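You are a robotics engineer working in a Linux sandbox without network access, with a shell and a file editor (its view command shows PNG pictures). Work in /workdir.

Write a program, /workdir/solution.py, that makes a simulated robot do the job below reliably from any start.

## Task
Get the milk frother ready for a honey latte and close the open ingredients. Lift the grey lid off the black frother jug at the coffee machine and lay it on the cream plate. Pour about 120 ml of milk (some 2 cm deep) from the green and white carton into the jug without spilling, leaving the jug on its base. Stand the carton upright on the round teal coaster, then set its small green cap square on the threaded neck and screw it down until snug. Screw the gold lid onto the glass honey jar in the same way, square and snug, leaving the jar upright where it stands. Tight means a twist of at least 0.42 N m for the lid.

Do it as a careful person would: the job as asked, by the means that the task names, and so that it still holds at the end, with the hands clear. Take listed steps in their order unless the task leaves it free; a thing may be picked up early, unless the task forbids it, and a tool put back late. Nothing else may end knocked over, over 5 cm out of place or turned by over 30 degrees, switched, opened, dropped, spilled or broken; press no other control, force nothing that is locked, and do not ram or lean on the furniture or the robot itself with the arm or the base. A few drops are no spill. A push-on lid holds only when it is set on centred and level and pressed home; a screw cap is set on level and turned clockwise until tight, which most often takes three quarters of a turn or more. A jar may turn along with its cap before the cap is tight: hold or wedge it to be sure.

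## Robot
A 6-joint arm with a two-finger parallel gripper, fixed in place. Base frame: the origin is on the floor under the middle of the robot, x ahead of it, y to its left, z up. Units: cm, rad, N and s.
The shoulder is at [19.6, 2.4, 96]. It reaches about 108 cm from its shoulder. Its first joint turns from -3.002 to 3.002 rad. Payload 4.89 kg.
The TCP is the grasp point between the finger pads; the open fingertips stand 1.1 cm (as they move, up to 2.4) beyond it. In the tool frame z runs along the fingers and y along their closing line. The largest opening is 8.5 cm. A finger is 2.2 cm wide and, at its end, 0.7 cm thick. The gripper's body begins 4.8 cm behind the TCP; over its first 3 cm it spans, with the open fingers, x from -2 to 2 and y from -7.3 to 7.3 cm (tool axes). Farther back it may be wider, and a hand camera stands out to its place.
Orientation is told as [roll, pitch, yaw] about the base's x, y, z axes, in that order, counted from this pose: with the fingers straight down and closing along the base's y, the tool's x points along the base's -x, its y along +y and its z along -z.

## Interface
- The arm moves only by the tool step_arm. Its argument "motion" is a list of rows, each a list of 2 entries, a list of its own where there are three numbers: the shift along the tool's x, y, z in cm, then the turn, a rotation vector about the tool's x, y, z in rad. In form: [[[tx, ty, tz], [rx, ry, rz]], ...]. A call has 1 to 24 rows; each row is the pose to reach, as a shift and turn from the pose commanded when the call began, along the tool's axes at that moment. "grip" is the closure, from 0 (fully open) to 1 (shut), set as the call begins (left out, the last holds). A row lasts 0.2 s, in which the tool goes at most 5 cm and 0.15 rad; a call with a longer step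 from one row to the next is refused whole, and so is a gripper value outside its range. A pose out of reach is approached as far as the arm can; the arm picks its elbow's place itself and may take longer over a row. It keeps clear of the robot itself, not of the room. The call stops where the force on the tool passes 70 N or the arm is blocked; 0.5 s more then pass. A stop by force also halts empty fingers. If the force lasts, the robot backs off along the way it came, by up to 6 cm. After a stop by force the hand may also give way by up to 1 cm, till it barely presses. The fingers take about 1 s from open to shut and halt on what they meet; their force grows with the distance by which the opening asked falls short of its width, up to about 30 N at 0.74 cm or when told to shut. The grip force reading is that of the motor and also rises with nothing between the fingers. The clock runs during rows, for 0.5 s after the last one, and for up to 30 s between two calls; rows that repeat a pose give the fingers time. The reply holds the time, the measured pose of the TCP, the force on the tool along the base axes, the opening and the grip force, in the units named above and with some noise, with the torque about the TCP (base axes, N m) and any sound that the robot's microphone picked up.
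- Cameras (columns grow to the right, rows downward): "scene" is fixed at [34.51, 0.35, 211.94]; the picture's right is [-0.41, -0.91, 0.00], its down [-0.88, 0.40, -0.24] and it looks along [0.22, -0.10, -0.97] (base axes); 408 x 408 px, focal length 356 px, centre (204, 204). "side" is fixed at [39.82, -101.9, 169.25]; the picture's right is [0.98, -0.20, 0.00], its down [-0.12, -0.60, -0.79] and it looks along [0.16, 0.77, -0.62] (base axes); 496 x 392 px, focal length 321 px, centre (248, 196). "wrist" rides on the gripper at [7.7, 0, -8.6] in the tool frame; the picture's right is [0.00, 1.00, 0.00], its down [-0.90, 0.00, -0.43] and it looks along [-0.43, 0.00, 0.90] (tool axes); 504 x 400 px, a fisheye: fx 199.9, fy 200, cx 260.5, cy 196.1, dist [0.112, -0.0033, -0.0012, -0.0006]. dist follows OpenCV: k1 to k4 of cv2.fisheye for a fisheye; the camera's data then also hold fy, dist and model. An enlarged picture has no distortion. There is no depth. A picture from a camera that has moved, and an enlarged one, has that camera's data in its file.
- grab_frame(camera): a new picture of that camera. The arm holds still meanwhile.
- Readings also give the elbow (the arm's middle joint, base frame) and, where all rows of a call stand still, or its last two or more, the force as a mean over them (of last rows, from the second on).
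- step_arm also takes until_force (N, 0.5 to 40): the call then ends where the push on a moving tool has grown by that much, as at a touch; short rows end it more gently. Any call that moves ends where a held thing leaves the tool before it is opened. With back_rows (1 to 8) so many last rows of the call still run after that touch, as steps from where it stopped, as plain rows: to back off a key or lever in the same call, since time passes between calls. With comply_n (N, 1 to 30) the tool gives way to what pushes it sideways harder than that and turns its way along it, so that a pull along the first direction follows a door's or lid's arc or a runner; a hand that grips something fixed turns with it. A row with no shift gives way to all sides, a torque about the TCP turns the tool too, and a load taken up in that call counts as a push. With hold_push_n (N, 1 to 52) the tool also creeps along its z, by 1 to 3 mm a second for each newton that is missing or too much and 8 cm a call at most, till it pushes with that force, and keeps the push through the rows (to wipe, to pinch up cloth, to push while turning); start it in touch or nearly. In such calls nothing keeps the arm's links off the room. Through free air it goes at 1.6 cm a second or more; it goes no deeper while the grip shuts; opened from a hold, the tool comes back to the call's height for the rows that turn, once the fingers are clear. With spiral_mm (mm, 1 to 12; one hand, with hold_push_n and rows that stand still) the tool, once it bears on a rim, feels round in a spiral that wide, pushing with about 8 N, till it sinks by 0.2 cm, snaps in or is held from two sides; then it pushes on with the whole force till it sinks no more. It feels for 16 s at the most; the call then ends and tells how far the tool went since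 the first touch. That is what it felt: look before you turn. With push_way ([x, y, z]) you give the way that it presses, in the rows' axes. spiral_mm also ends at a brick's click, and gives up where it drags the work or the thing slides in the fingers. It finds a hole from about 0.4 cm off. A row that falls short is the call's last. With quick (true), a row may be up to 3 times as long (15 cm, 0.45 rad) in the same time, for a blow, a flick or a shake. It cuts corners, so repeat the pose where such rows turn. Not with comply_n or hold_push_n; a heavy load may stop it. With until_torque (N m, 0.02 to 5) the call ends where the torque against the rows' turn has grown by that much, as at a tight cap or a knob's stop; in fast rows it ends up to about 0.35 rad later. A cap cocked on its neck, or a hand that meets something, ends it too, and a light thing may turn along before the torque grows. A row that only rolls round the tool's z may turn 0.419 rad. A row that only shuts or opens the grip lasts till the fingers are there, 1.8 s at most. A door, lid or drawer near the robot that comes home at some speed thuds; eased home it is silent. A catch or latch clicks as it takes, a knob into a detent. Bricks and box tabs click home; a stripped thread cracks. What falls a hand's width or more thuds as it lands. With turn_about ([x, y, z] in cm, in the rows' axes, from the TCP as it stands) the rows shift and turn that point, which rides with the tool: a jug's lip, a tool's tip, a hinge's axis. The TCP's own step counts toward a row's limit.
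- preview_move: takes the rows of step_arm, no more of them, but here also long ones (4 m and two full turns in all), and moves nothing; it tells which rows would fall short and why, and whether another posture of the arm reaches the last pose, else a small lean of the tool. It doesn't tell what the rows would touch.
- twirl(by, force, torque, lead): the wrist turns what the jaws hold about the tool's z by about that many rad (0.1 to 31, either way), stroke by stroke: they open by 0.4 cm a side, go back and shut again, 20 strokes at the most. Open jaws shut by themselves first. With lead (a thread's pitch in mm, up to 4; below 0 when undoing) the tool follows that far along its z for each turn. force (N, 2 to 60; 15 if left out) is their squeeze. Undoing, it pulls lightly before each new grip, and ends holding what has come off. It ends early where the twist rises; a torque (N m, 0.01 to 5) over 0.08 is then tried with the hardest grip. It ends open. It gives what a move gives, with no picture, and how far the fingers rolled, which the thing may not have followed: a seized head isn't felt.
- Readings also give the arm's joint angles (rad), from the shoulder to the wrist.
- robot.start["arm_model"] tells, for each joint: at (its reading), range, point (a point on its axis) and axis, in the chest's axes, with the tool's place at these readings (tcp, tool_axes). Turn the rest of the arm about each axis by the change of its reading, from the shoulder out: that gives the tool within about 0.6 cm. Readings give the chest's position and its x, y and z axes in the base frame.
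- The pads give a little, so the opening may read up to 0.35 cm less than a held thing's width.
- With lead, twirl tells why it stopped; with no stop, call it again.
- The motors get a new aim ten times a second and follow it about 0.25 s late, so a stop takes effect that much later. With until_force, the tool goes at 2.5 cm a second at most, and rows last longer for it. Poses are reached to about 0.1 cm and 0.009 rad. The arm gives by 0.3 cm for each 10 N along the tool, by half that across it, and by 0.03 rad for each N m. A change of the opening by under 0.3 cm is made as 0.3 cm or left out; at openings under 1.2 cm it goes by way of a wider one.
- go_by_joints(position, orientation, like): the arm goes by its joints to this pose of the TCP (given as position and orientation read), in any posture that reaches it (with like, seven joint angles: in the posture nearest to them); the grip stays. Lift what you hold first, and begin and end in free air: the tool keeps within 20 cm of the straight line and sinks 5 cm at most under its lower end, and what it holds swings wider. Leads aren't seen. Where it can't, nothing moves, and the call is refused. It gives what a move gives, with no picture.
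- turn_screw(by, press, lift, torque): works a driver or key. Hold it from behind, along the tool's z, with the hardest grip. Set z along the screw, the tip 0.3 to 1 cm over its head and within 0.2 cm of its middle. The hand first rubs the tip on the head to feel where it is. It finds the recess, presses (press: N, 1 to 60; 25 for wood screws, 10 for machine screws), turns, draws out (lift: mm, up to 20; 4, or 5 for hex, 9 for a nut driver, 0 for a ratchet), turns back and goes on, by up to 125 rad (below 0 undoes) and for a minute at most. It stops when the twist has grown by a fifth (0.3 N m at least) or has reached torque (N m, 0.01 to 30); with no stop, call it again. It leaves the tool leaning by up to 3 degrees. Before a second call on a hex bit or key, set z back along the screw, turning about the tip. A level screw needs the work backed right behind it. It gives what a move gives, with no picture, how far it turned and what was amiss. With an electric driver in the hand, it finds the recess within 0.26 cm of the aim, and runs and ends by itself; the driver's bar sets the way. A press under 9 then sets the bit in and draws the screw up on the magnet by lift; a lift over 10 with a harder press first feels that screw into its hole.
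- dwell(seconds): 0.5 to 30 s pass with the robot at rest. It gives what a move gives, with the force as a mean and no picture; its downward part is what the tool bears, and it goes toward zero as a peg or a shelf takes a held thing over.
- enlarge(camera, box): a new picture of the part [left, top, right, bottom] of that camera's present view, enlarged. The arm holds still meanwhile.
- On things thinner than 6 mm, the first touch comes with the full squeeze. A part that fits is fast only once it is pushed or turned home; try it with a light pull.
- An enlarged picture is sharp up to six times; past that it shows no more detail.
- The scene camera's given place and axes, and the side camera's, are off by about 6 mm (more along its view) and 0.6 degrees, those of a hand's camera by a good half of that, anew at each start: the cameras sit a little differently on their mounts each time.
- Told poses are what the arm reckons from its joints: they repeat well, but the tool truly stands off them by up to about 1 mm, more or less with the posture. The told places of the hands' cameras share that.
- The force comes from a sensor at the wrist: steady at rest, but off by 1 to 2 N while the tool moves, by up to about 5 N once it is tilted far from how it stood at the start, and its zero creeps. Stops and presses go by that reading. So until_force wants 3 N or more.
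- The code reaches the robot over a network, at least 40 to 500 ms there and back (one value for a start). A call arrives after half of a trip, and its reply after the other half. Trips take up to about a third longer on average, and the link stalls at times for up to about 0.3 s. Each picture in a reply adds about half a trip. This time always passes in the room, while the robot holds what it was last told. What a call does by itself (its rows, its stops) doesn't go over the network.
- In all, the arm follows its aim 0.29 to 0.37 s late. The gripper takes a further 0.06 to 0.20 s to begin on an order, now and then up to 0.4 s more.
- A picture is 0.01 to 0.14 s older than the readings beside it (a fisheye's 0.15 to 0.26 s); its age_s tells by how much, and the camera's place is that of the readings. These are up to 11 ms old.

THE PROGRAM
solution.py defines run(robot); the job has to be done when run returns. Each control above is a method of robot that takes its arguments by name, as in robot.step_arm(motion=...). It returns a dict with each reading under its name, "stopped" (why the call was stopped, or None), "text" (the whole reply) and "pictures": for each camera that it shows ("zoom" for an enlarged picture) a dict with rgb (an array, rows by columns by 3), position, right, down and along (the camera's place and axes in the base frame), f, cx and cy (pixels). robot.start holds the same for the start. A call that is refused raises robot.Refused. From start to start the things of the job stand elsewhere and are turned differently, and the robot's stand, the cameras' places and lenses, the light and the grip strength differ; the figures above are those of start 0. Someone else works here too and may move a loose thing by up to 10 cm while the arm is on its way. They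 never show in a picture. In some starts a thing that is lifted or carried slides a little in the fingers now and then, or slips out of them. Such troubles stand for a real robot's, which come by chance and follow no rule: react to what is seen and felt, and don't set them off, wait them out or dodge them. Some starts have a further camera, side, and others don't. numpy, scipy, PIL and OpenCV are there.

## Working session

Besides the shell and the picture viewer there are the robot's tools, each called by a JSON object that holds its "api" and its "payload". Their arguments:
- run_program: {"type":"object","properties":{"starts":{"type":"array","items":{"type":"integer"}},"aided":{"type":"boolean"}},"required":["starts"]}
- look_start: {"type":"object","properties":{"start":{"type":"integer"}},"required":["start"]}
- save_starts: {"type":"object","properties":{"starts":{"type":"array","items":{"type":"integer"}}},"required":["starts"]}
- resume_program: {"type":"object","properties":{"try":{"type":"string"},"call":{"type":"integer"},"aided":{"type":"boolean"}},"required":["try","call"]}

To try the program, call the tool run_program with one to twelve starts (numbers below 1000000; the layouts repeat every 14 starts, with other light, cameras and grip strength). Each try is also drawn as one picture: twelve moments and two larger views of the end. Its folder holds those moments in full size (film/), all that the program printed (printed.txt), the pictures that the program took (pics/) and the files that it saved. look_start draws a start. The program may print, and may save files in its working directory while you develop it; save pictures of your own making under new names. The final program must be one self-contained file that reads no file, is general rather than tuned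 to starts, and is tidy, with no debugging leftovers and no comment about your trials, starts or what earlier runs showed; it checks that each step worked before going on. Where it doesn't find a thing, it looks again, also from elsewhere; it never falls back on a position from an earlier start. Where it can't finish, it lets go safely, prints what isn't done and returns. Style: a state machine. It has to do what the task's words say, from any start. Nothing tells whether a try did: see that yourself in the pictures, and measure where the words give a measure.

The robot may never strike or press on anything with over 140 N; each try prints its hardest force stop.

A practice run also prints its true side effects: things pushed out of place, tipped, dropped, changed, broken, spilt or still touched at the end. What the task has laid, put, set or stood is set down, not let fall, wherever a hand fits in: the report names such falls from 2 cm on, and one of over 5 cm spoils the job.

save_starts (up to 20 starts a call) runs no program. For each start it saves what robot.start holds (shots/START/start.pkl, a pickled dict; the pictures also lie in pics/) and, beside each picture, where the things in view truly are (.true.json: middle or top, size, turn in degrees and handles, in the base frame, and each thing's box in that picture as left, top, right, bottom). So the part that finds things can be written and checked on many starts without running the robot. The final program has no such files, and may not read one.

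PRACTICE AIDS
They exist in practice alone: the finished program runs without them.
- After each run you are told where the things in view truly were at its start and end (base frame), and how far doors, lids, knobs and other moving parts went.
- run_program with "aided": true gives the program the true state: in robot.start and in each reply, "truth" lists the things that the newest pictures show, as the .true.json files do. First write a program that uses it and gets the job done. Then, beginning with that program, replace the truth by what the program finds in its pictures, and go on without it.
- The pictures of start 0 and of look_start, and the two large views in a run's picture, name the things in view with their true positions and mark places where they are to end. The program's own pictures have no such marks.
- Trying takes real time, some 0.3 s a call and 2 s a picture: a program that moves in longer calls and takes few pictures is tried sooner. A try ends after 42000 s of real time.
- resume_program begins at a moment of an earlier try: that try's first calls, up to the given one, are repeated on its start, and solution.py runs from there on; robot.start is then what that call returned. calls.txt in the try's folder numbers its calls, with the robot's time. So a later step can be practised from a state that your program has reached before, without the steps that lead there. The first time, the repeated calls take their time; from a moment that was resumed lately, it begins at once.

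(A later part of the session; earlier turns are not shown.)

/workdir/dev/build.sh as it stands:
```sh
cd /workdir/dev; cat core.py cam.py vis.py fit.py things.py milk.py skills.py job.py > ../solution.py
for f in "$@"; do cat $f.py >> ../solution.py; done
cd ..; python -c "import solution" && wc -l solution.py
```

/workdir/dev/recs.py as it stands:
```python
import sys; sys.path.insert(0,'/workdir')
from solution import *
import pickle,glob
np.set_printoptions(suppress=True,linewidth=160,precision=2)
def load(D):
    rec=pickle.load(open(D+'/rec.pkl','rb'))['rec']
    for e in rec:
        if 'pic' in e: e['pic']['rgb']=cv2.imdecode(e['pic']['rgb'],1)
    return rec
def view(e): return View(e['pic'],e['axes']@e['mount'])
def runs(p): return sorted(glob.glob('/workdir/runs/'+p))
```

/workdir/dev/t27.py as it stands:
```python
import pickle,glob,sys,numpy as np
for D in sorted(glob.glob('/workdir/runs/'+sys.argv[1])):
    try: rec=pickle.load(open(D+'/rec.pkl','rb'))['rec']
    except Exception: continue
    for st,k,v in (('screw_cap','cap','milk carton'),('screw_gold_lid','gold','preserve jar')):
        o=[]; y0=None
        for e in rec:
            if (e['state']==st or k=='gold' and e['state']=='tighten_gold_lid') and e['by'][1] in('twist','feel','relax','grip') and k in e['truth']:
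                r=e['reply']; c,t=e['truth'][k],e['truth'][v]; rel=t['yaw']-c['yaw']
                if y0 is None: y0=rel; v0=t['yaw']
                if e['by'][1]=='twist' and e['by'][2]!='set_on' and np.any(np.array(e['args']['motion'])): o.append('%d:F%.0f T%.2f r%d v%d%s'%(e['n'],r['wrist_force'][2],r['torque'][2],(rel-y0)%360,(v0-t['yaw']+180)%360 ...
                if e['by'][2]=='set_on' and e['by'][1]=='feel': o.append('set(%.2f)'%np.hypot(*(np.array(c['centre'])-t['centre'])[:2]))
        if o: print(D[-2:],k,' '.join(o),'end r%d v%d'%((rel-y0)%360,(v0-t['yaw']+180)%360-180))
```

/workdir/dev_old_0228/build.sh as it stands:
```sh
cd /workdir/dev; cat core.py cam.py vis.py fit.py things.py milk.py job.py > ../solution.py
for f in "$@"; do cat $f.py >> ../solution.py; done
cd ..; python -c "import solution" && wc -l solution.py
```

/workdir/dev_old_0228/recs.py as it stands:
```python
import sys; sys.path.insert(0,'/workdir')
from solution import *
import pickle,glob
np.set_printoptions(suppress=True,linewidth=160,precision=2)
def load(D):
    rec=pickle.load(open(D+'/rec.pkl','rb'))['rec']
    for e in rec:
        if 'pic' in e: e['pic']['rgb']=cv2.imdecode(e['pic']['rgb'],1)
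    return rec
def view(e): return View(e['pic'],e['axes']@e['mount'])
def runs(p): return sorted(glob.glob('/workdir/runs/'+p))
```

{"api": "run_program", "payload": {"starts": [59,60,61,62,63,64,65,66], "aided": true}}

```text
start 59: the program ran to its end; ended at 428 s after 229 calls; force stops 0; side effects: none; picture: runs/027_start59/film.png
truly, at the start (base frame, cm): frother lid middle [72.0, 24.2, 118.0], turned 0.0 degrees; side plate middle [80.3, -29.2, 92.6], turned -160.0 degrees; milk carton middle [43.2, -9.0, 103.1], turned -120.0 degrees; frother jug middle [72.0, 24.2, 110.5], turned 0.0 degrees; coaster middle [49.1, -39.4, 91.9], turned 168.0 degrees; preserve jar middle [65.2, -8.7, 96.4], turned 15.0 degrees
truly, at the end (base frame, cm): frother lid middle [80.2, -29.1, 93.8], turned -50.0 degrees; side plate middle [80.3, -29.2, 92.6], turned -159.0 degrees; milk carton middle [48.4, -39.5, 103.9], turned 133.0 degrees; frother jug middle [72.0, 24.2, 110.5], turned 0.0 degrees; coaster middle [49.1, -39.4, 91.9], turned 167.0 degrees; preserve jar middle [65.4, -8.8, 96.4], turned 7.0 degrees; lid middle [48.4, -39.5, 115.4], turned -10.0 degrees; lid middle [65.4, -8.8, 100.9], turned -59.0 degrees
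truly, parts that move: frother button slides from 0 (shut) to 2 (open) mm: -0 at the start, -0 to -0 on the way, -0 at the end; coffee machine lid turns from 0 (shut) to 80 (open) degrees: -0 at the start, -0 to -0 on the way, -0 at the end; cup size dial turns from -50 (shut) to 50 (open) degrees: -0 at the start, -0 to -0 on the way, 0 at the end; wash program dial turns from -90 (shut) to 45 (open) degrees: -90 at the start, -90 to -90 on the way, -90 at the end; pod drawer slides from 0 (shut) to 240 (open) mm: 0.1 at the start, 0.1 to 0.2 on the way, 0.2 at the end; dishwasher start button slides from 0 (shut) to 2 (open) mm: -0 at the start, -0 to -0 on the way, -0 at the end; dishwasher cancel button slides from 0 (shut) to 2 (open) mm: -0 at the start, -0 to -0 on the way, -0 at the end; coffee corner top drawer slides from 0 (shut) to 420 (open) mm: 0 at the start, 0 to 0 on the way, 0 at the end
WEIGHED 109 metered 120
Done, with 113 ml in the jug.
S 42 carton 710 t 428

start 60: the program ran to its end; ended at 419 s after 232 calls; force stops 0; side effects: none; picture: runs/027_start60/film.png
truly, at the start (base frame, cm): frother lid middle [72.0, 14.2, 118.0], turned 0.0 degrees; side plate middle [89.5, -40.9, 92.6], turned -176.0 degrees; milk carton middle [73.5, -9.4, 103.1], turned -4.0 degrees; frother jug middle [72.0, 14.2, 110.5], turned 0.0 degrees; coaster middle [46.3, -53.3, 91.9], turned 105.0 degrees; preserve jar middle [84.7, -15.1, 96.4], turned -86.0 degrees; flower pitcher middle [52.9, 30.2, 164.8], turned -25.0 degrees
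truly, at the end (base frame, cm): frother lid middle [89.6, -40.9, 93.8], turned -55.0 degrees; side plate middle [89.5, -40.9, 92.6], turned -176.0 degrees; milk carton middle [46.1, -53.4, 103.9], turned -56.0 degrees; frother jug middle [72.0, 14.2, 110.5], turned 0.0 degrees; coaster middle [46.3, -53.3, 91.9], turned 104.0 degrees; preserve jar middle [84.6, -15.2, 96.4], turned -106.0 degrees; lid middle [46.1, -53.4, 115.4], turned -32.0 degrees
truly, parts that move: coffee machine lid turns from 0 (shut) to 80 (open) degrees: -0 at the start, -0 to -0 on the way, -0 at the end; brew button slides from 0 (shut) to 2 (open) mm: -0 at the start, -0 to -0 on the way, -0 at the end; cup size dial turns from -50 (shut) to 50 (open) degrees: -0 at the start, -0 to -0 on the way, 0 at the end; pod drawer slides from 0 (shut) to 240 (open) mm: 0.1 at the start, 0.1 to 0.1 on the way, 0.1 at the end; coffee corner top drawer slides from 0 (shut) to 420 (open) mm: 0 at the start, 0 to 0 on the way, 0 at the end; frother button slides from 0 (shut) to 2 (open) mm: -0 at the start, -0 to -0 on the way, -0 at the end; dishwasher start button slides from 0 (shut) to 2 (open) mm: -0 at the start, -0 to -0 on the way, -0 at the end; dishwasher cancel button slides from 0 (shut) to 2 (open) mm: -0 at the start, -0 to -0 on the way, -0 at the end
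WEIGHED 127 metered 120
Done, with 125 ml in the jug.
S 40 carton 745 t 419

start 61: the program ran to its end; ended at 451 s after 235 calls; force stops 0; side effects: none; picture: runs/027_start61/film.png
truly, at the start (base frame, cm): frother lid middle [77.0, 24.2, 118.0], turned 0.0 degrees; side plate middle [82.7, -41.9, 92.6], turned -126.0 degrees; milk carton middle [65.5, -21.8, 103.1], turned -19.0 degrees; frother jug middle [77.0, 24.2, 110.5], turned 0.0 degrees; coaster middle [43.3, -61.4, 91.9], turned -6.0 degrees; preserve jar middle [65.6, 1.9, 96.4], turned 131.0 degrees; flower pitcher middle [57.9, 40.2, 164.8], turned -25.0 degrees
truly, at the end (base frame, cm): frother lid middle [82.6, -41.9, 93.8], turned -27.0 degrees; side plate middle [82.7, -41.9, 92.6], turned -126.0 degrees; milk carton middle [43.5, -61.4, 103.9], turned -59.0 degrees; frother jug middle [77.0, 24.2, 110.5], turned 0.0 degrees; coaster middle [43.3, -61.4, 91.9], turned -6.0 degrees; preserve jar middle [65.7, 1.9, 96.4], turned 120.0 degrees; lid middle [65.7, 1.9, 100.9], turned -144.0 degrees
truly, parts that move: coffee machine lid turns from 0 (shut) to 80 (open) degrees: -0 at the start, -0 to -0 on the way, -0 at the end; brew button slides from 0 (shut) to 2 (open) mm: -0 at the start, -0 to -0 on the way, -0 at the end; cup size dial turns from -50 (shut) to 50 (open) degrees: -0 at the start, -0 to -0 on the way, 0 at the end; pod drawer slides from 0 (shut) to 240 (open) mm: 0.1 at the start, 0.1 to 0.2 on the way, 0.2 at the end; frother button slides from 0 (shut) to 2 (open) mm: -0 at the start, -0 to -0 on the way, -0 at the end; dishwasher cancel button slides from 0 (shut) to 2 (open) mm: -0 at the start, -0 to -0 on the way, -0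 at the end; coffee corner top drawer slides from 0 (shut) to 420 (open) mm: 0 at the start, 0 to 0 on the way, 0 at the end
WEIGHED 153 metered 121
Done, with 120 ml in the jug.
S 32 carton 688 t 451

start 62: the program ran to its end; ended at 460 s after 230 calls; force stops 0; side effects: none; picture: runs/027_start62/film.png
truly, at the start (base frame, cm): frother lid middle [72.0, 19.2, 118.0], turned 0.0 degrees; side plate middle [75.0, -33.9, 92.6], turned 64.0 degrees; milk carton middle [49.7, -9.4, 103.1], turned 24.0 degrees; frother jug middle [72.0, 19.2, 110.5], turned 0.0 degrees; coaster middle [37.9, -50.7, 91.9], turned 177.0 degrees; preserve jar middle [73.0, -12.4, 96.4], turned 67.0 degrees
truly, at the end (base frame, cm): frother lid middle [74.9, -33.8, 93.8], turned -47.0 degrees; side plate middle [75.0, -33.9, 92.6], turned 64.0 degrees; milk carton middle [37.9, -50.5, 103.9], turned -58.0 degrees; frother jug middle [72.0, 19.2, 110.5], turned 0.0 degrees; coaster middle [37.9, -50.7, 91.9], turned 177.0 degrees; preserve jar middle [73.2, -12.5, 96.4], turned 53.0 degrees; lid middle [37.9, -50.5, 115.4], turned -43.0 degrees; lid middle [73.2, -12.5, 100.9], turned -50.0 degrees
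truly, parts that move: coffee machine lid turns from 0 (shut) to 80 (open) degrees: -0 at the start, -0 to -0 on the way, -0 at the end; brew button slides from 0 (shut) to 2 (open) mm: -0 at the start, -0 to -0 on the way, -0 at the end; cup size dial turns from -50 (shut) to 50 (open) degrees: -0 at the start, -0 to -0 on the way, 0 at the end; pod drawer slides from 0 (shut) to 240 (open) mm: 0.1 at the start, 0.1 to 0.2 on the way, 0.2 at the end; wash program dial turns from -90 (shut) to 45 (open) degrees: -90 at the start, -90 to -90 on the way, -90 at the end; frother button slides from 0 (shut) to 2 (open) mm: -0 at the start, -0 to -0 on the way, -0 at the end; coffee corner top drawer slides from 0 (shut) to 420 (open) mm: 0 at the start, 0 to 0 on the way, 0 at the end; dishwasher start button slides from 0 (shut) to 2 (open) mm: -0 at the start, -0 to -0 on the way, -0 at the end
WEIGHED 111 metered 120
Done, with 103 ml in the jug.
S 26 carton 768 t 460

start 63: the program ran to its end; ended at 453 s after 254 calls; force stops 0; side effects: none; picture: runs/027_start63/film.png
truly, at the start (base frame, cm): frother lid middle [77.0, 24.2, 118.0], turned 0.0 degrees; side plate middle [89.9, -33.6, 92.6], turned 52.0 degrees; milk carton middle [46.3, -10.9, 103.1], turned -126.0 degrees; frother jug middle [77.0, 24.2, 110.5], turned 0.0 degrees; coaster middle [47.4, -41.3, 91.9], turned 168.0 degrees; preserve jar middle [62.9, -19.6, 96.4], turned -128.0 degrees
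truly, at the end (base frame, cm): frother lid middle [89.9, -33.6, 93.8], turned -51.0 degrees; side plate middle [89.9, -33.6, 92.6], turned 53.0 degrees; milk carton middle [46.6, -41.4, 103.9], turned 99.0 degrees; frother jug middle [77.0, 24.2, 110.5], turned 0.0 degrees; coaster middle [47.4, -41.3, 91.9], turned 167.0 degrees; preserve jar middle [62.8, -19.6, 96.4], turned -179.0 degrees; lid middle [46.6, -41.4, 115.4], turned 1.0 degrees; lid middle [62.8, -19.6, 100.9], turned -100.0 degrees
truly, parts that move: frother button slides from 0 (shut) to 2 (open) mm: -0 at the start, -0 to -0 on the way, -0 at the end; coffee machine lid turns from 0 (shut) to 80 (open) degrees: -0 at the start, -0 to -0 on the way, -0 at the end; cup size dial turns from -50 (shut) to 50 (open) degrees: -0 at the start, -0 to -0 on the way, 0 at the end; wash program dial turns from -90 (shut) to 45 (open) degrees: -90 at the start, -90 to -90 on the way, -90 at the end; pod drawer slides from 0 (shut) to 240 (open) mm: 0.1 at the start, 0.1 to 0.2 on the way, 0.2 at the end; dishwasher start button slides from 0 (shut) to 2 (open) mm: -0 at the start, -0 to -0 on the way, -0 at the end; dishwasher cancel button slides from 0 (shut) to 2 (open) mm: -0 at the start, -0 to -0 on the way, -0 at the end; coffee corner top drawer slides from 0 (shut) to 420 (open) mm: 0 at the start, 0 to 0 on the way, 0 at the end
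WEIGHED 125 metered 119
Done, with 129 ml in the jug.
S 28 carton 620 t 453

start 64: the program ran to its end; ended at 411 s after 233 calls; force stops 0; side effects: none; picture: runs/027_start64/film.png
truly, at the start (base frame, cm): frother lid middle [72.0, 19.2, 118.0], turned 0.0 degrees; side plate middle [85.5, -33.0, 92.6], turned 153.0 degrees; milk carton middle [48.0, -16.3, 103.1], turned -110.0 degrees; frother jug middle [72.0, 19.2, 110.5], turned 0.0 degrees; coaster middle [45.6, -60.1, 91.9], turned 172.0 degrees; preserve jar middle [73.9, -4.8, 96.4], turned 107.0 degrees
truly, at the end (base frame, cm): frother lid middle [85.5, -33.0, 93.8], turned -29.0 degrees; side plate middle [85.5, -33.0, 92.6], turned 153.0 degrees; milk carton middle [45.5, -60.0, 103.9], turned 121.0 degrees; frother jug middle [72.0, 19.2, 110.5], turned 0.0 degrees; coaster middle [45.6, -60.1, 91.9], turned 172.0 degrees; preserve jar middle [74.1, -4.8, 96.4], turned 96.0 degrees; lid middle [74.1, -4.8, 100.9], turned -45.0 degrees
truly, parts that move: coffee machine lid turns from 0 (shut) to 80 (open) degrees: -0 at the start, -0 to -0 on the way, -0 at the end; brew button slides from 0 (shut) to 2 (open) mm: -0 at the start, -0 to -0 on the way, -0 at the end; cup size dial turns from -50 (shut) to 50 (open) degrees: -0 at the start, -0 to -0 on the way, 0 at the end; wash program dial turns from -90 (shut) to 45 (open) degrees: -90 at the start, -90 to -90 on the way, -90 at the end; pod drawer slides from 0 (shut) to 240 (open) mm: 0.1 at the start, 0.1 to 0.2 on the way, 0.2 at the end; frother button slides from 0 (shut) to 2 (open) mm: -0 at the start, -0 to -0 on the way, -0 at the end; dishwasher cancel button slides from 0 (shut) to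 2 (open) mm: -0 at the start, -0 to -0 on the way, -0 at the end; coffee corner top drawer slides from 0 (shut) to 420 (open) mm: 0 at the start, 0 to 0 on the way, 0 at the end
WEIGHED 84 metered 121
Done, with 102 ml in the jug.
S 44 carton 746 t 411

start 65: the program ran to its end; ended at 396 s after 227 calls; force stops 0; side effects: none; picture: runs/027_start65/film.png
truly, at the start (base frame, cm): frother lid middle [72.0, 19.2, 118.0], turned 0.0 degrees; side plate middle [85.0, -38.1, 92.6], turned 43.0 degrees; milk carton middle [58.3, -15.9, 103.1], turned -106.0 degrees; frother jug middle [72.0, 19.2, 110.5], turned 0.0 degrees; coaster middle [45.3, -41.8, 91.9], turned -23.0 degrees; preserve jar middle [61.9, 3.4, 96.4], turned 85.0 degrees; coffee machine lid middle [73.1, 32.8, 128.4], turned to -0.0 degrees (shut 0.0, open 80.0); coffee machine plug middle [68.5, 41.7, 123.5], turned 0.0 degrees
truly, at the end (base frame, cm): frother lid middle [85.1, -38.1, 93.8], turned -48.0 degrees; side plate middle [85.0, -38.1, 92.6], turned 43.0 degrees; milk carton middle [45.3, -41.9, 103.9], turned -142.0 degrees; frother jug middle [72.0, 19.2, 110.5], turned 0.0 degrees; coaster middle [45.3, -41.8, 91.9], turned -23.0 degrees; preserve jar middle [62.0, 3.3, 96.4], turned 77.0 degrees; lid middle [45.3, -41.9, 115.4], turned -95.0 degrees; lid middle [62.0, 3.3, 100.9], turned -82.0 degrees
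truly, parts that move: coffee machine lid turns from 0 (shut) to 80 (open) degrees: -0 at the start, -0 to -0 on the way, -0 at the end; brew button slides from 0 (shut) to 2 (open) mm: -0 at the start, -0 to -0 on the way, -0 at the end; cup size dial turns from -50 (shut) to 50 (open) degrees: -0 at the start, -0 to -0 on the way, 0 at the end; pod drawer slides from 0 (shut) to 240 (open) mm: 0.1 at the start, 0.1 to 0.1 on the way, 0.1 at the end; frother button slides from 0 (shut) to 2 (open) mm: -0 at the start, -0 to -0 on the way, -0 at the end; wash program dial turns from -90 (shut) to 45 (open) degrees: -90 at the start, -90 to -90 on the way, -90 at the end; coffee corner top drawer slides from 0 (shut) to 420 (open) mm: 0 at the start, 0 to 0 on the way, 0 at the end
WEIGHED 86 metered 120
Done, with 103 ml in the jug.
S 32 carton 723 t 396

start 66: the program ran to its end; ended at 440 s after 230 calls; force stops 0; side effects: none; picture: runs/027_start66/film.png
truly, at the start (base frame, cm): frother lid middle [67.0, 19.2, 118.0], turned 0.0 degrees; side plate middle [69.3, -34.2, 92.6], turned 16.0 degrees; milk carton middle [38.5, -21.4, 103.1], turned 18.0 degrees; frother jug middle [67.0, 19.2, 110.5], turned 0.0 degrees; coaster middle [37.5, -58.7, 91.9], turned -6.0 degrees; preserve jar middle [79.0, -16.4, 96.4], turned 94.0 degrees; coffee machine lid middle [68.1, 32.8, 128.4], turned to -0.0 degrees (shut 0.0, open 80.0)
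truly, at the end (base frame, cm): frother lid middle [69.2, -34.3, 93.8], turned -12.0 degrees; side plate middle [69.3, -34.2, 92.6], turned 16.0 degrees; milk carton middle [37.8, -58.7, 103.9], turned 23.0 degrees; frother jug middle [67.0, 19.2, 110.5], turned 0.0 degrees; coaster middle [37.5, -58.7, 91.9], turned -6.0 degrees; preserve jar middle [79.1, -16.4, 96.4], turned 85.0 degrees
truly, parts that move: coffee machine lid turns from 0 (shut) to 80 (open) degrees: -0 at the start, -0 to -0 on the way, -0 at the end; brew button slides from 0 (shut) to 2 (open) mm: -0 at the start, -0 to -0 on the way, -0 at the end; cup size dial turns from -50 (shut) to 50 (open) degrees: -0 at the start, -0 to -0 on the way, 0 at the end; wash program dial turns from -90 (shut) to 45 (open) degrees: -90 at the start, -90 to -90 on the way, -90 at the end; pod drawer slides from 0 (shut) to 240 (open) mm: 0.1 at the start, 0.1 to 0.2 on the way, 0.2 at the end; frother button slides from 0 (shut) to 2 (open) mm: -0 at the start, -0 to -0 on the way, -0 at the end; coffee corner top drawer slides from 0 (shut) to 420 (open) mm: 0 at the start, 0 to 0 on the way, 0 at the end
WEIGHED 122 metered 120
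Done, with 129 ml in the jug.
S 26 carton 709 t 440
```

```bash
cd /workdir/dev; sh build.sh; python t27.py '027*'; python t36.py '027*' | head -9; python t36.py '025*' '027*' | grep -v "^[0-9]"; grep -h '!!' ../runs/027*/log.txt
```

```text
1545 solution.py
59 cap set(0.10) set(0.00) 168:F21 T0.02 r136 v0 169:F22 T0.03 r238 v1 171:F21 T0.05 r244 v1 172:F20 T0.05 r248 v2 173:F22 T0.11 r253 v3 174:F22 T0.14 r256 v5 end r256 v5
59 gold set(0.00) 206:F18 T0.06 r137 v0 207:F19 T0.07 r241 v0 209:F18 T0.11 r243 v1 210:F18 T0.14 r245 v2 211:F20 T0.23 r248 v3 223:F52 T0.36 r253 v3 224:F50 T0.50 r257 v4 225:F52 T0.54 r260 v7 end r260 v8
60 cap set(0.00) 165:F21 T-0.01 r138 v0 166:F22 T0.00 r240 v1 168:F21 T0.06 r245 v1 169:F23 T0.07 r251 v1 170:F21 T0.12 r255 v2 171:F22 T0.14 r259 v3 end r260 v3
60 gold set(0.00) 203:F16 T0.06 r136 v1 204:F16 T0.06 r239 v1 206:F18 T0.04 r241 v2 207:F18 T0.12 r244 v2 208:F16 T0.11 r246 v4 209:F17 T0.13 r247 v6 210:F18 T0.02 r247 v9 212:F18 T0.21 r248 v11 213:F18 T0.20 r249 v14 225:F53 T0.42 r253 v15 226:F52 T0.49 r258 v15 227:F52 T0.56 r260 v18 end r260 v19
61 cap set(0.10) 169:F18 T0.04 r136 v1 170:F20 T0.03 r238 v1 172:F20 T0.06 r243 v1 173:F21 T0.09 r249 v1 174:F20 T0.15 r254 v1 end r254 v1
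61 gold set(0.10) set(0.00) 211:F18 T0.08 r131 v6 212:F16 T0.09 r234 v6 214:F18 T0.08 r238 v6 215:F18 T0.08 r241 v6 216:F16 T0.18 r244 v6 217:F16 T0.25 r248 v6 229:F52 T0.42 r252 v7 230:F51 T0.53 r257 v8 231:F53 T0.63 r260 v10 end r260 v11
62 cap set(0.10) 168:F16 T0.03 r135 v0 169:F14 T0.02 r237 v0 171:F16 T0.04 r243 v0 172:F16 T0.09 r248 v0 173:F16 T0.13 r253 v0 174:F16 T0.18 r257 v1 end r258 v1
62 gold set(0.10) 206:F16 T0.07 r133 v4 207:F16 T0.08 r233 v8 209:F16 T0.08 r237 v8 210:F16 T0.07 r241 v8 211:F16 T0.18 r244 v8 212:F16 T0.19 r246 v10 224:F51 T0.34 r250 v11 225:F52 T0.53 r255 v11 226:F52 T0.55 r259 v13 end r258 v14
63 cap set(0.00) 168:F17 T0.03 r134 v4 169:F17 T0.04 r235 v7 171:F17 T0.04 r241 v8 172:F18 T0.06 r245 v10 173:F18 T0.07 r248 v13 174:F17 T0.11 r249 v17 175:F18 T0.07 r250 v22 177:F18 T0.09 r250 v28 178:F18 T0.11 r250 v34 179:F17 T0.14 r254 v36 end r253 v36
63 gold set(0.00) 216:F17 T0.09 r122 v16 217:F18 T0.08 r217 v24 219:F18 T0.06 r219 v25 220:F17 T0.07 r223 v25 221:F18 T0.09 r226 v25 222:F17 T0.09 r229 v26 223:F17 T0.10 r232 v26 225:F17 T0.07 r235 v27 226:F17 T0.07 r237 v28 227:F19 T0.08 r240 v28 228:F18 T0.09 r242 v30 229:F18 T0.10 r243 v33 231:F17 T0.08 r243 v36 232:F18 T0.11 r244 v39 233:F19 T0.12 r244 v42 234:F17 T0.12 r244 v45 235:F18 T0.18 r245 v48 247:F52 T0.33 r250 v48 248:F52 T0.52 r256 v48 249:F53 T0.59 r259 v50 end r259 v50
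64 cap set(0.00) 171:F20 T0.03 r136 v1 172:F22 T0.00 r238 v1 174:F21 T0.07 r243 v1 175:F23 T0.10 r249 v1 176:F23 T0.13 r253 v2 177:F21 T0.18 r257 v3 end r258 v3
64 gold set(0.00) 209:F17 T0.08 r133 v4 210:F16 T0.07 r236 v4 212:F19 T0.07 r240 v4 213:F19 T0.09 r243 v4 214:F17 T0.17 r245 v6 215:F19 T0.23 r247 v7 227:F51 T0.37 r252 v7 228:F53 T0.53 r258 v7 229:F53 T0.63 r260 v10 end r260 v11
65 cap set(0.00) 166:F19 T0.02 r136 v0 167:F18 T0.02 r237 v2 169:F20 T0.03 r243 v2 170:F20 T0.09 r248 v3 171:F20 T0.12 r254 v3 172:F20 T0.17 r258 v4 end r258 v5
65 gold set(0.00) 204:F17 T0.05 r136 v2 205:F17 T0.05 r237 v4 207:F16 T0.03 r240 v4 208:F19 T0.11 r244 v4 209:F17 T0.17 r246 v5 221:F50 T0.37 r251 v5 222:F53 T0.50 r257 v5 223:F53 T0.57 r260 v7 end r260 v8
66 cap set(0.10) 169:F16 T0.02 r137 v0 170:F16 T0.02 r240 v0 172:F16 T0.07 r245 v0 173:F16 T0.12 r250 v1 174:F16 T0.11 r253 v3 175:F16 T0.19 r256 v6 end r256 v6
66 gold set(0.10) 207:F15 T0.06 r135 v3 208:F16 T0.06 r237 v3 210:F17 T0.06 r241 v3 211:F15 T0.17 r244 v3 212:F15 T0.18 r246 v5 224:F53 T0.35 r251 v6 225:F51 T0.48 r256 v6 226:F51 T0.56 r259 v8 end r260 v8Traceback (most recent call last):
  File "/workdir/dev/t36.py", line 17, in <module>
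    if ev: P.append(dict(name=D[-2:],ev=ev,back=back,level=np.mean(lv),V=V,lag=lag))
                                                                         ^
NameError: name 'V' is not defined
Traceback (most recent call last):
  File "/workdir/dev/t36.py", line 41, in <module>
    f=least_squares(res,[0.015,0.5]+[0]*len(P),jac,args=(n,),x_scale=[.003,.2]+[20]*len(P),max_nfev=12)
  File "/workdir/dev/t36.py", line 28, in res
    V=p['V']+dv; ts,v=sim(p,V,k,head,n); seg=[]; segs=[]
                      ~~~^^^^^^^^^^^^^^
  File "/workdir/dev/t36.py", line 23, in sim
    kept=[kk for tt,kk in tips if tt<=t+1e-9][-1]; v-=0.02*k*100**(1.5-n)*max(v-kept,0)**n; out.append(v)
         ~~~~~~~~~~~~~~~~~~~~~~~~~~~~~~~~~~~~^^^^
IndexError: list index out of range
```

```bash
cd /workdir/dev; python - <<'EOF'
import pickle,numpy as np
np.set_printoptions(suppress=True,precision=2,linewidth=170)
for s in (63,60,66):
  rec=pickle.load(open('/workdir/runs/027_start%d/rec.pkl'%s,'rb'))['rec']; print(s)
  for e in rec:
    r=e['reply']
    if e['state'] in('screw_cap','screw_gold_lid') and 'position' in r and e['by'][1] in('twist','feel','relax','grip') and (s==63 or e['state']!='screw_cap'):
        k,v=('cap','milk carton') if e['state']=='screw_cap' else ('gold','preserve jar'); t=e['truth'][v]
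        print(e['n'],e['by'][1:3],np.array(r['position']),'o',np.array(r['orientation'][:2])*57.3,'q%.2f'%r['joint angles'][6],'F',np.array(r['wrist_force']),'T',np.array(r['torque']),'top',e['truth'][k]['centre'],e['truth'][k]['tilt'],'ves',t['centre'][:2],t['yaw'],t['tilt'])
EOF
```

```text
63
164 ['feel', 'set_on'] [ 46.69 -41.22 117.67] o [-0.23  0.29] q-2.85 F [0.6 0.3 1.2] T [ 0.03 -0.02  0.02] top [46.7, -41.1, 115.7] 0 ves [46.7, -41.1] 135.0 0
165 ['twist', 'set_on'] [ 46.73 -41.31 117.66] o [-0.23  0.11] q-2.85 F [0.2 1.8 8.8] T [ 0.13 -0.12  0.05] top [46.7, -41.2, 115.7] 0 ves [46.7, -41.2] 135.0 0
167 ['twist', 'turn_down'] [ 46.7  -41.27 117.64] o [-0.11  0.29] q-2.85 F [ 0.9  2.5 17.4] T [0.06 0.04 0.06] top [46.7, -41.2, 115.7] 0 ves [46.7, -41.2] 134.0 0
168 ['twist', 'turn_down'] [ 46.71 -41.24 117.5 ] o [-0.06 -0.4 ] q-0.46 F [ 1.   2.8 17.3] T [0.1  0.04 0.03] top [46.8, -41.3, 115.6] 0 ves [46.8, -41.3] 131.0 0
169 ['twist', 'turn_down'] [ 46.8  -41.31 117.41] o [ 0.4  -0.29] q1.35 F [ 3.4  0.1 16.8] T [-0.01  0.02  0.04] top [46.7, -41.4, 115.5] 1 ves [46.8, -41.4] 128.0 1
170 ['twist', 'tighten'] [ 46.78 -41.36 117.4 ] o [ 0.29 -0.17] q1.35 F [ 2.4 -0.1 17.7] T [0.06 0.17 0.03] top [46.7, -41.5, 115.5] 1 ves [46.8, -41.4] 128.0 1
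171 ['twist', 'tighten'] [ 46.8  -41.36 117.39] o [ 0.52 -0.11] q1.45 F [ 2.6 -0.1 17.3] T [-0.03  0.21  0.04] top [46.7, -41.5, 115.5] 1 ves [46.8, -41.5] 127.0 0
172 ['twist', 'tighten'] [ 46.79 -41.34 117.38] o [ 0.52 -0.11] q1.55 F [ 2.4 -0.3 17.7] T [-0.02  0.16  0.06] top [46.7, -41.5, 115.4] 1 ves [46.8, -41.5] 125.0 0
173 ['twist', 'tighten'] [ 46.76 -41.43 117.37] o [ 0.4  -0.11] q1.65 F [ 1.6 -1.7 17.9] T [0.02 0.05 0.07] top [46.6, -41.5, 115.4] 1 ves [46.7, -41.6] 122.0 1
174 ['twist', 'tighten'] [ 46.67 -41.44 117.35] o [0.52 0.  ] q1.75 F [-0.9 -2.4 17.3] T [-0.04  0.15  0.11] top [46.6, -41.5, 115.4] 0 ves [46.6, -41.6] 118.0 0
175 ['twist', 'tighten'] [ 46.63 -41.4  117.35] o [ 0.29 -0.11] q1.84 F [-2.6  0.3 17.5] T [0.01 0.25 0.07] top [46.5, -41.5, 115.4] 0 ves [46.4, -41.5] 113.0 0
176 ['twist', 'tighten'] [ 46.65 -41.39 117.35] o [0.29 0.  ] q1.85 F [-2.3  0.5 16.9] T [0.   0.19 0.03] top [46.5, -41.5, 115.4] 0 ves [46.4, -41.5] 112.0 0
177 ['twist', 'tighten'] [ 46.68 -41.27 117.34] o [0.17 0.23] q1.94 F [-1.5  2.7 17.5] T [0.21 0.15 0.09] top [46.5, -41.3, 115.4] 0 ves [46.5, -41.3] 107.0 0
178 ['twist', 'tighten'] [ 46.8  -41.29 117.35] o [0.23 0.4 ] q2.04 F [ 2.4  1.7 17.6] T [ 0.07 -0.03  0.11] top [46.7, -41.3, 115.4] 0 ves [46.7, -41.3] 101.0 0
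179 ['twist', 'tighten'] [ 46.79 -41.38 117.31] o [0.57 0.29] q2.14 F [ 2.2 -0.2 16.7] T [-0.05 -0.1   0.14] top [46.7, -41.4, 115.4] 0 ves [46.7, -41.4] 99.0 0
180 ['relax', 'screw_top'] [ 46.73 -41.32 117.34] o [0.52 0.23] q2.15 F [ 1.1 -1.1  0.7] T [-0.34 -0.09  0.03] top [46.6, -41.4, 115.4] 0 ves [46.6, -41.4] 99.0 0
181 ['grip', 'release'] [ 46.75 -41.34 117.34] o [0.4  0.11] q2.15 F [0.1 0.3 0.2] T [-0.02  0.    0.03] top [46.6, -41.4, 115.4] 0 ves [46.6, -41.4] 99.0 0
207 ['feel', 'set_on'] [ 62.78 -19.53 102.13] o [-0.11 -0.4 ] q-2.86 F [-0.7  1.2  1.1] T [-0.12 -0.02  0.02] top [62.8, -19.6, 101.2] 0 ves [62.8, -19.6] -128.0 0
208 ['twist', 'set_on'] [ 62.77 -19.52 102.12] o [-0.17 -0.29] q-2.85 F [-1.1  1.6  9.4] T [-0.13  0.    0.02] top [62.8, -19.6, 101.2] 0 ves [62.8, -19.6] -128.0 0
210 ['relax', 'regrip'] [ 62.77 -19.52 102.12] o [-0.17 -0.29] q-2.86 F [-0.1  0.3  0.5] T [-0.08 -0.1   0.01] top [62.8, -19.6, 101.2] 0 ves [62.8, -19.6] -128.0 0
211 ['grip', 'release'] [ 62.78 -19.52 102.12] o [-0.17 -0.29] q-2.86 F [0.  0.3 0.2] T [-0.02  0.    0.04] top [62.6, -19.7, 101.2] 0 ves [62.6, -19.7] -128.0 0
213 ['grip', 'regrip'] [ 62.84 -19.63 102.79] o [0.29 0.  ] q-2.85 F [-0.2 -1.   2.8] T [0.   0.07 0.03] top [62.7, -19.6, 101.2] 1 ves [62.7, -19.6] -128.0 1
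215 ['twist', 'turn_down'] [ 62.79 -19.66 102.77] o [0.17 0.11] q-2.85 F [-3.3 -2.2 17.9] T [0.06 0.16 0.05] top [62.7, -19.6, 101.2] 1 ves [62.6, -19.6] -128.0 1
216 ['twist', 'turn_down'] [ 62.98 -19.43 102.56] o [0.11 0.  ] q-0.45 F [-0.2  6.4 17.3] T [ 0.07 -0.02  0.09] top [63.1, -19.5, 101.1] 0 ves [63.1, -19.4] -144.0 0
217 ['twist', 'turn_down'] [ 63.1  -19.59 102.46] o [0.4 0. ] q1.35 F [ 5.6  0.6 17.5] T [-0.09 -0.02  0.08] top [63.1, -19.8, 101.0] 1 ves [63.1, -19.8] -152.0 1
218 ['twist', 'tighten'] [ 63.09 -19.6  102.44] o [ 0.4  -0.11] q1.35 F [ 5.2  0.9 17.6] T [-0.12  0.09  0.07] top [63.1, -19.8, 101.0] 1 ves [63.1, -19.8] -153.0 1
219 ['twist', 'tighten'] [ 63.08 -19.6  102.44] o [0.52 0.  ] q1.41 F [ 5.6  0.8 17.7] T [-0.07  0.04  0.06] top [63.0, -19.8, 101.0] 1 ves [63.1, -19.8] -153.0 1
220 ['twist', 'tighten'] [ 63.1  -19.63 102.42] o [ 0.29 -0.11] q1.47 F [ 6.4  0.4 16.8] T [-0.08 -0.05  0.07] top [63.1, -19.8, 101.0] 1 ves [63.1, -19.8] -153.0 1
221 ['twist', 'tighten'] [ 63.09 -19.63 102.42] o [ 0.4  -0.23] q1.54 F [ 5.5  0.4 18.4] T [0.03 0.14 0.09] top [63.0, -19.8, 101.0] 1 ves [63.1, -19.8] -153.0 1
222 ['twist', 'tighten'] [ 63.08 -19.64 102.41] o [ 0.52 -0.11] q1.59 F [ 5.  -1.1 17.1] T [-0.11  0.02  0.09] top [63.0, -19.8, 101.0] 1 ves [63.1, -19.8] -154.0 1
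223 ['twist', 'tighten'] [ 63.08 -19.67 102.41] o [0.52 0.  ] q1.65 F [ 5.  -2.3 16.6] T [-0.15  0.08  0.1 ] top [63.0, -19.8, 101.0] 1 ves [63.1, -19.8] -154.0 1
224 ['twist', 'tighten'] [ 63.1  -19.68 102.39] o [0.52 0.11] q1.65 F [ 5.4 -2.2 18.9] T [-0.05  0.13  0.08] top [63.0, -19.8, 101.0] 1 ves [63.1, -19.8] -154.0 1
225 ['twist', 'tighten'] [ 63.1  -19.67 102.39] o [ 0.52 -0.11] q1.71 F [ 4.9 -1.4 17.4] T [-0.08 -0.01  0.07] top [63.0, -19.8, 101.0] 1 ves [63.1, -19.8] -155.0 1
226 ['twist', 'tighten'] [ 63.05 -19.7  102.38] o [ 0.69 -0.11] q1.77 F [ 6.4 -1.7 17.3] T [-0.17 -0.07  0.07] top [63.0, -19.8, 101.0] 1 ves [63.0, -19.9] -156.0 1
227 ['twist', 'tighten'] [ 63.1  -19.72 102.34] o [0.52 0.11] q1.83 F [ 5.8 -2.3 18.9] T [-0.13  0.16  0.08] top [63.0, -19.8, 101.0] 1 ves [63.1, -19.9] -156.0 1
228 ['twist', 'tighten'] [ 63.02 -19.77 102.35] o [ 0.57 -0.11] q1.89 F [ 4.3 -4.6 17.6] T [-0.06  0.1   0.09] top [62.9, -19.9, 101.0] 1 ves [63.0, -19.9] -158.0 1
229 ['twist', 'tighten'] [ 62.95 -19.8  102.35] o [ 0.57 -0.11] q1.95 F [ 3.9 -4.8 17.6] T [-0.17  0.17  0.1 ] top [62.9, -19.9, 101.0] 1 ves [62.9, -20.0] -161.0 1
230 ['twist', 'tighten'] [ 62.94 -19.81 102.35] o [ 0.57 -0.11] q1.95 F [ 3.5 -4.9 17.3] T [-0.19  0.16  0.08] top [62.9, -19.9, 101.0] 1 ves [62.9, -20.0] -161.0 1
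231 ['twist', 'tighten'] [ 62.84 -19.82 102.33] o [ 0.17 -0.11] q2.01 F [-0.7 -5.4 17. ] T [-0.13  0.2   0.08] top [62.8, -19.9, 100.9] 0 ves [62.8, -19.9] -164.0 0
232 ['twist', 'tighten'] [ 62.83 -19.76 102.31] o [ 0.23 -0.34] q2.07 F [-3.4 -3.7 17.7] T [0.15 0.24 0.11] top [62.7, -19.8, 100.9] 0 ves [62.7, -19.9] -167.0 0
233 ['twist', 'tighten'] [ 62.73 -19.67 102.31] o [ 0.06 -0.11] q2.13 F [-5.5 -0.2 18.6] T [0.   0.16 0.12] top [62.6, -19.7, 100.9] 0 ves [62.6, -19.8] -170.0 0
234 ['twist', 'tighten'] [ 62.79 -19.58 102.29] o [ 0.17 -0.06] q2.19 F [-3.9  1.3 16.6] T [0.12 0.12 0.12] top [62.7, -19.6, 100.9] 0 ves [62.7, -19.6] -173.0 0
235 ['twist', 'tighten'] [ 62.88 -19.51 102.28] o [0. 0.] q2.25 F [-2.6  3.8 18.5] T [0.08 0.15 0.18] top [62.8, -19.6, 100.9] 0 ves [62.8, -19.6] -176.0 0
236 ['relax', 'screw_top'] [ 62.87 -19.55 102.29] o [-0.11  0.11] q2.25 F [1.2 1.4 1.1] T [ 0.07 -0.04  0.04] top [62.7, -19.6, 100.9] 0 ves [62.8, -19.6] -176.0 0
237 ['grip', 'release'] [ 62.87 -19.56 102.29] o [-0.11  0.11] q2.25 F [-0.1 -0.1  0.4] T [ 0.01 -0.02  0.03] top [62.8, -19.6, 100.9] 0 ves [62.8, -19.6] -176.0 0
60
199 ['feel', 'set_on'] [ 84.63 -15.14 102.72] o [0.   0.29] q-2.85 F [ 0.4 -0.4  0.4] T [-0.01  0.01 -0.01] top [84.7, -15.2, 101.2] 0 ves [84.7, -15.2] -86.0 0
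200 ['twist', 'set_on'] [ 84.63 -15.13 102.72] o [0.  0.4] q-2.85 F [-0.2 -0.3 10.7] T [ 0.06  0.07 -0.01] top [84.7, -15.2, 101.2] 0 ves [84.7, -15.2] -86.0 0
202 ['twist', 'turn_down'] [ 84.63 -15.13 102.71] o [0.11 0.4 ] q-2.84 F [ 0.1  0.3 18.1] T [ 0.05  0.16 -0.05] top [84.7, -15.2, 101.2] 0 ves [84.7, -15.2] -86.0 0
203 ['twist', 'turn_down'] [ 84.68 -15.22 102.57] o [ 0.11 -0.4 ] q-0.46 F [-0.2 -0.7 16.5] T [0.16 0.12 0.06] top [84.7, -15.2, 101.0] 0 ves [84.7, -15.2] -87.0 0
204 ['twist', 'turn_down'] [ 84.67 -15.22 102.46] o [ 0.29 -0.17] q1.34 F [ 0.4 -0.8 16.5] T [-0.04  0.24  0.06] top [84.7, -15.2, 100.9] 0 ves [84.7, -15.2] -87.0 0
205 ['twist', 'tighten'] [ 84.67 -15.21 102.46] o [ 0.29 -0.11] q1.35 F [ 0.6 -1.7 17.2] T [ 0.24  0.28 -0.04] top [84.7, -15.2, 100.9] 0 ves [84.7, -15.2] -87.0 0
206 ['twist', 'tighten'] [ 84.67 -15.21 102.46] o [ 0.4  -0.23] q1.41 F [ 0.6 -0.2 18. ] T [0.14 0.27 0.04] top [84.7, -15.2, 100.9] 0 ves [84.7, -15.2] -88.0 0
207 ['twist', 'tighten'] [ 84.67 -15.22 102.46] o [ 0.29 -0.23] q1.46 F [ 0.7 -0.1 18.3] T [0.06 0.23 0.12] top [84.7, -15.2, 100.9] 0 ves [84.7, -15.2] -88.0 0
208 ['twist', 'tighten'] [ 84.64 -15.3  102.46] o [ 0.29 -0.29] q1.52 F [ 0.5 -4.2 15.6] T [0.16 0.3  0.11] top [84.7, -15.3, 100.9] 0 ves [84.7, -15.3] -90.0 0
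209 ['twist', 'tighten'] [ 84.55 -15.33 102.45] o [ 0.29 -0.17] q1.58 F [-2.3 -4.3 17.2] T [0.19 0.29 0.13] top [84.6, -15.3, 100.9] 0 ves [84.6, -15.4] -92.0 0
210 ['twist', 'tighten'] [ 84.56 -15.22 102.44] o [ 0.29 -0.11] q1.64 F [-5.6 -1.5 18. ] T [0.02 0.08 0.02] top [84.6, -15.2, 100.9] 0 ves [84.6, -15.2] -95.0 0
211 ['twist', 'tighten'] [ 84.56 -15.21 102.43] o [0.29 0.  ] q1.65 F [-3.1 -1.5 17.6] T [ 0.03  0.06 -0.03] top [84.6, -15.2, 100.9] 0 ves [84.6, -15.2] -95.0 0
212 ['twist', 'tighten'] [ 84.54 -15.2  102.43] o [ 0.29 -0.11] q1.70 F [-2.5 -1.5 18.5] T [0.19 0.24 0.21] top [84.6, -15.2, 100.9] 0 ves [84.6, -15.2] -97.0 0
213 ['twist', 'tighten'] [ 84.55 -15.2  102.43] o [0.17 0.  ] q1.76 F [-2.2 -2.  18.1] T [0.32 0.3  0.2 ] top [84.6, -15.2, 100.9] 0 ves [84.6, -15.2] -100.0 0
214 ['relax', 'screw_top'] [ 84.56 -15.19 102.43] o [ 0.11 -0.11] q1.76 F [-1.7 -2.4  3.7] T [0.25 0.18 0.03] top [84.6, -15.2, 100.9] 0 ves [84.6, -15.2] -101.0 0
215 ['grip', 'release'] [ 84.56 -15.19 102.43] o [ 0.11 -0.11] q1.76 F [ 0.3 -1.1 -0.5] T [ 0.19  0.05 -0.03] top [84.6, -15.2, 100.9] 0 ves [84.6, -15.2] -101.0 0
66
203 ['feel', 'set_on'] [ 79.06 -16.41 103.51] o [-0.17 -0.11] q-2.85 F [-0.1  0.2  0.2] T [-0.03  0.    0.02] top [79.1, -16.4, 102.1] 0 ves [79.0, -16.4] 94.0 0
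204 ['twist', 'set_on'] [ 79.09 -16.35 102.65] o [0.11 0.23] q-2.85 F [ 0.9  1.8 11.2] T [-0.12  0.22  0.  ] top [79.1, -16.4, 101.2] 0 ves [79.1, -16.4] 94.0 0
206 ['twist', 'turn_down'] [ 79.08 -16.35 102.65] o [0.   0.29] q-2.85 F [ 1.   3.3 16.9] T [-0.08  0.19 -0.01] top [79.1, -16.4, 101.2] 0 ves [79.1, -16.4] 94.0 0
207 ['twist', 'turn_down'] [ 79.14 -16.47 102.48] o [-0.4 -0.4] q-0.45 F [ 1.6 -0.4 14.7] T [-0.05 -0.04  0.06] top [79.1, -16.5, 101.0] 0 ves [79.1, -16.5] 91.0 0
208 ['twist', 'turn_down'] [ 79.08 -16.46 102.35] o [ 0.23 -0.23] q1.34 F [ 1.6 -0.4 15.7] T [-0.03  0.26  0.06] top [79.1, -16.5, 100.9] 0 ves [79.1, -16.5] 91.0 0
209 ['twist', 'tighten'] [ 79.09 -16.47 102.34] o [ 0.23 -0.23] q1.34 F [ 1.1 -2.1 15.6] T [-0.05  0.25  0.06] top [79.1, -16.5, 100.9] 0 ves [79.1, -16.5] 91.0 0
210 ['twist', 'tighten'] [ 79.08 -16.47 102.34] o [ 0.29 -0.29] q1.41 F [ 0.2 -1.9 17.2] T [-0.04  0.05  0.06] top [79.1, -16.5, 100.9] 0 ves [79.1, -16.5] 91.0 0
211 ['twist', 'tighten'] [ 79.06 -16.47 102.33] o [ 0.29 -0.34] q1.46 F [ 0.2 -2.1 15. ] T [-0.05  0.01  0.17] top [79.1, -16.5, 100.9] 0 ves [79.1, -16.5] 91.0 0
212 ['twist', 'tighten'] [ 79.05 -16.44 102.32] o [0.29 0.  ] q1.52 F [-2.1 -0.2 14.9] T [-0.14  0.1   0.18] top [79.1, -16.5, 100.9] 0 ves [79.1, -16.4] 89.0 0
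213 ['relax', 'screw_top'] [ 79.06 -16.43 102.33] o [0.17 0.  ] q1.53 F [0.4 0.7 3.1] T [-0.05  0.1   0.01] top [79.1, -16.4, 100.9] 0 ves [79.1, -16.4] 88.0 0
214 ['grip', 'release'] [ 79.08 -16.46 102.24] o [0. 0.] q1.52 F [0.1 0.2 0.2] T [-0.05  0.02  0.01] top [79.1, -16.4, 100.9] 0 ves [79.1, -16.4] 88.0 0
```

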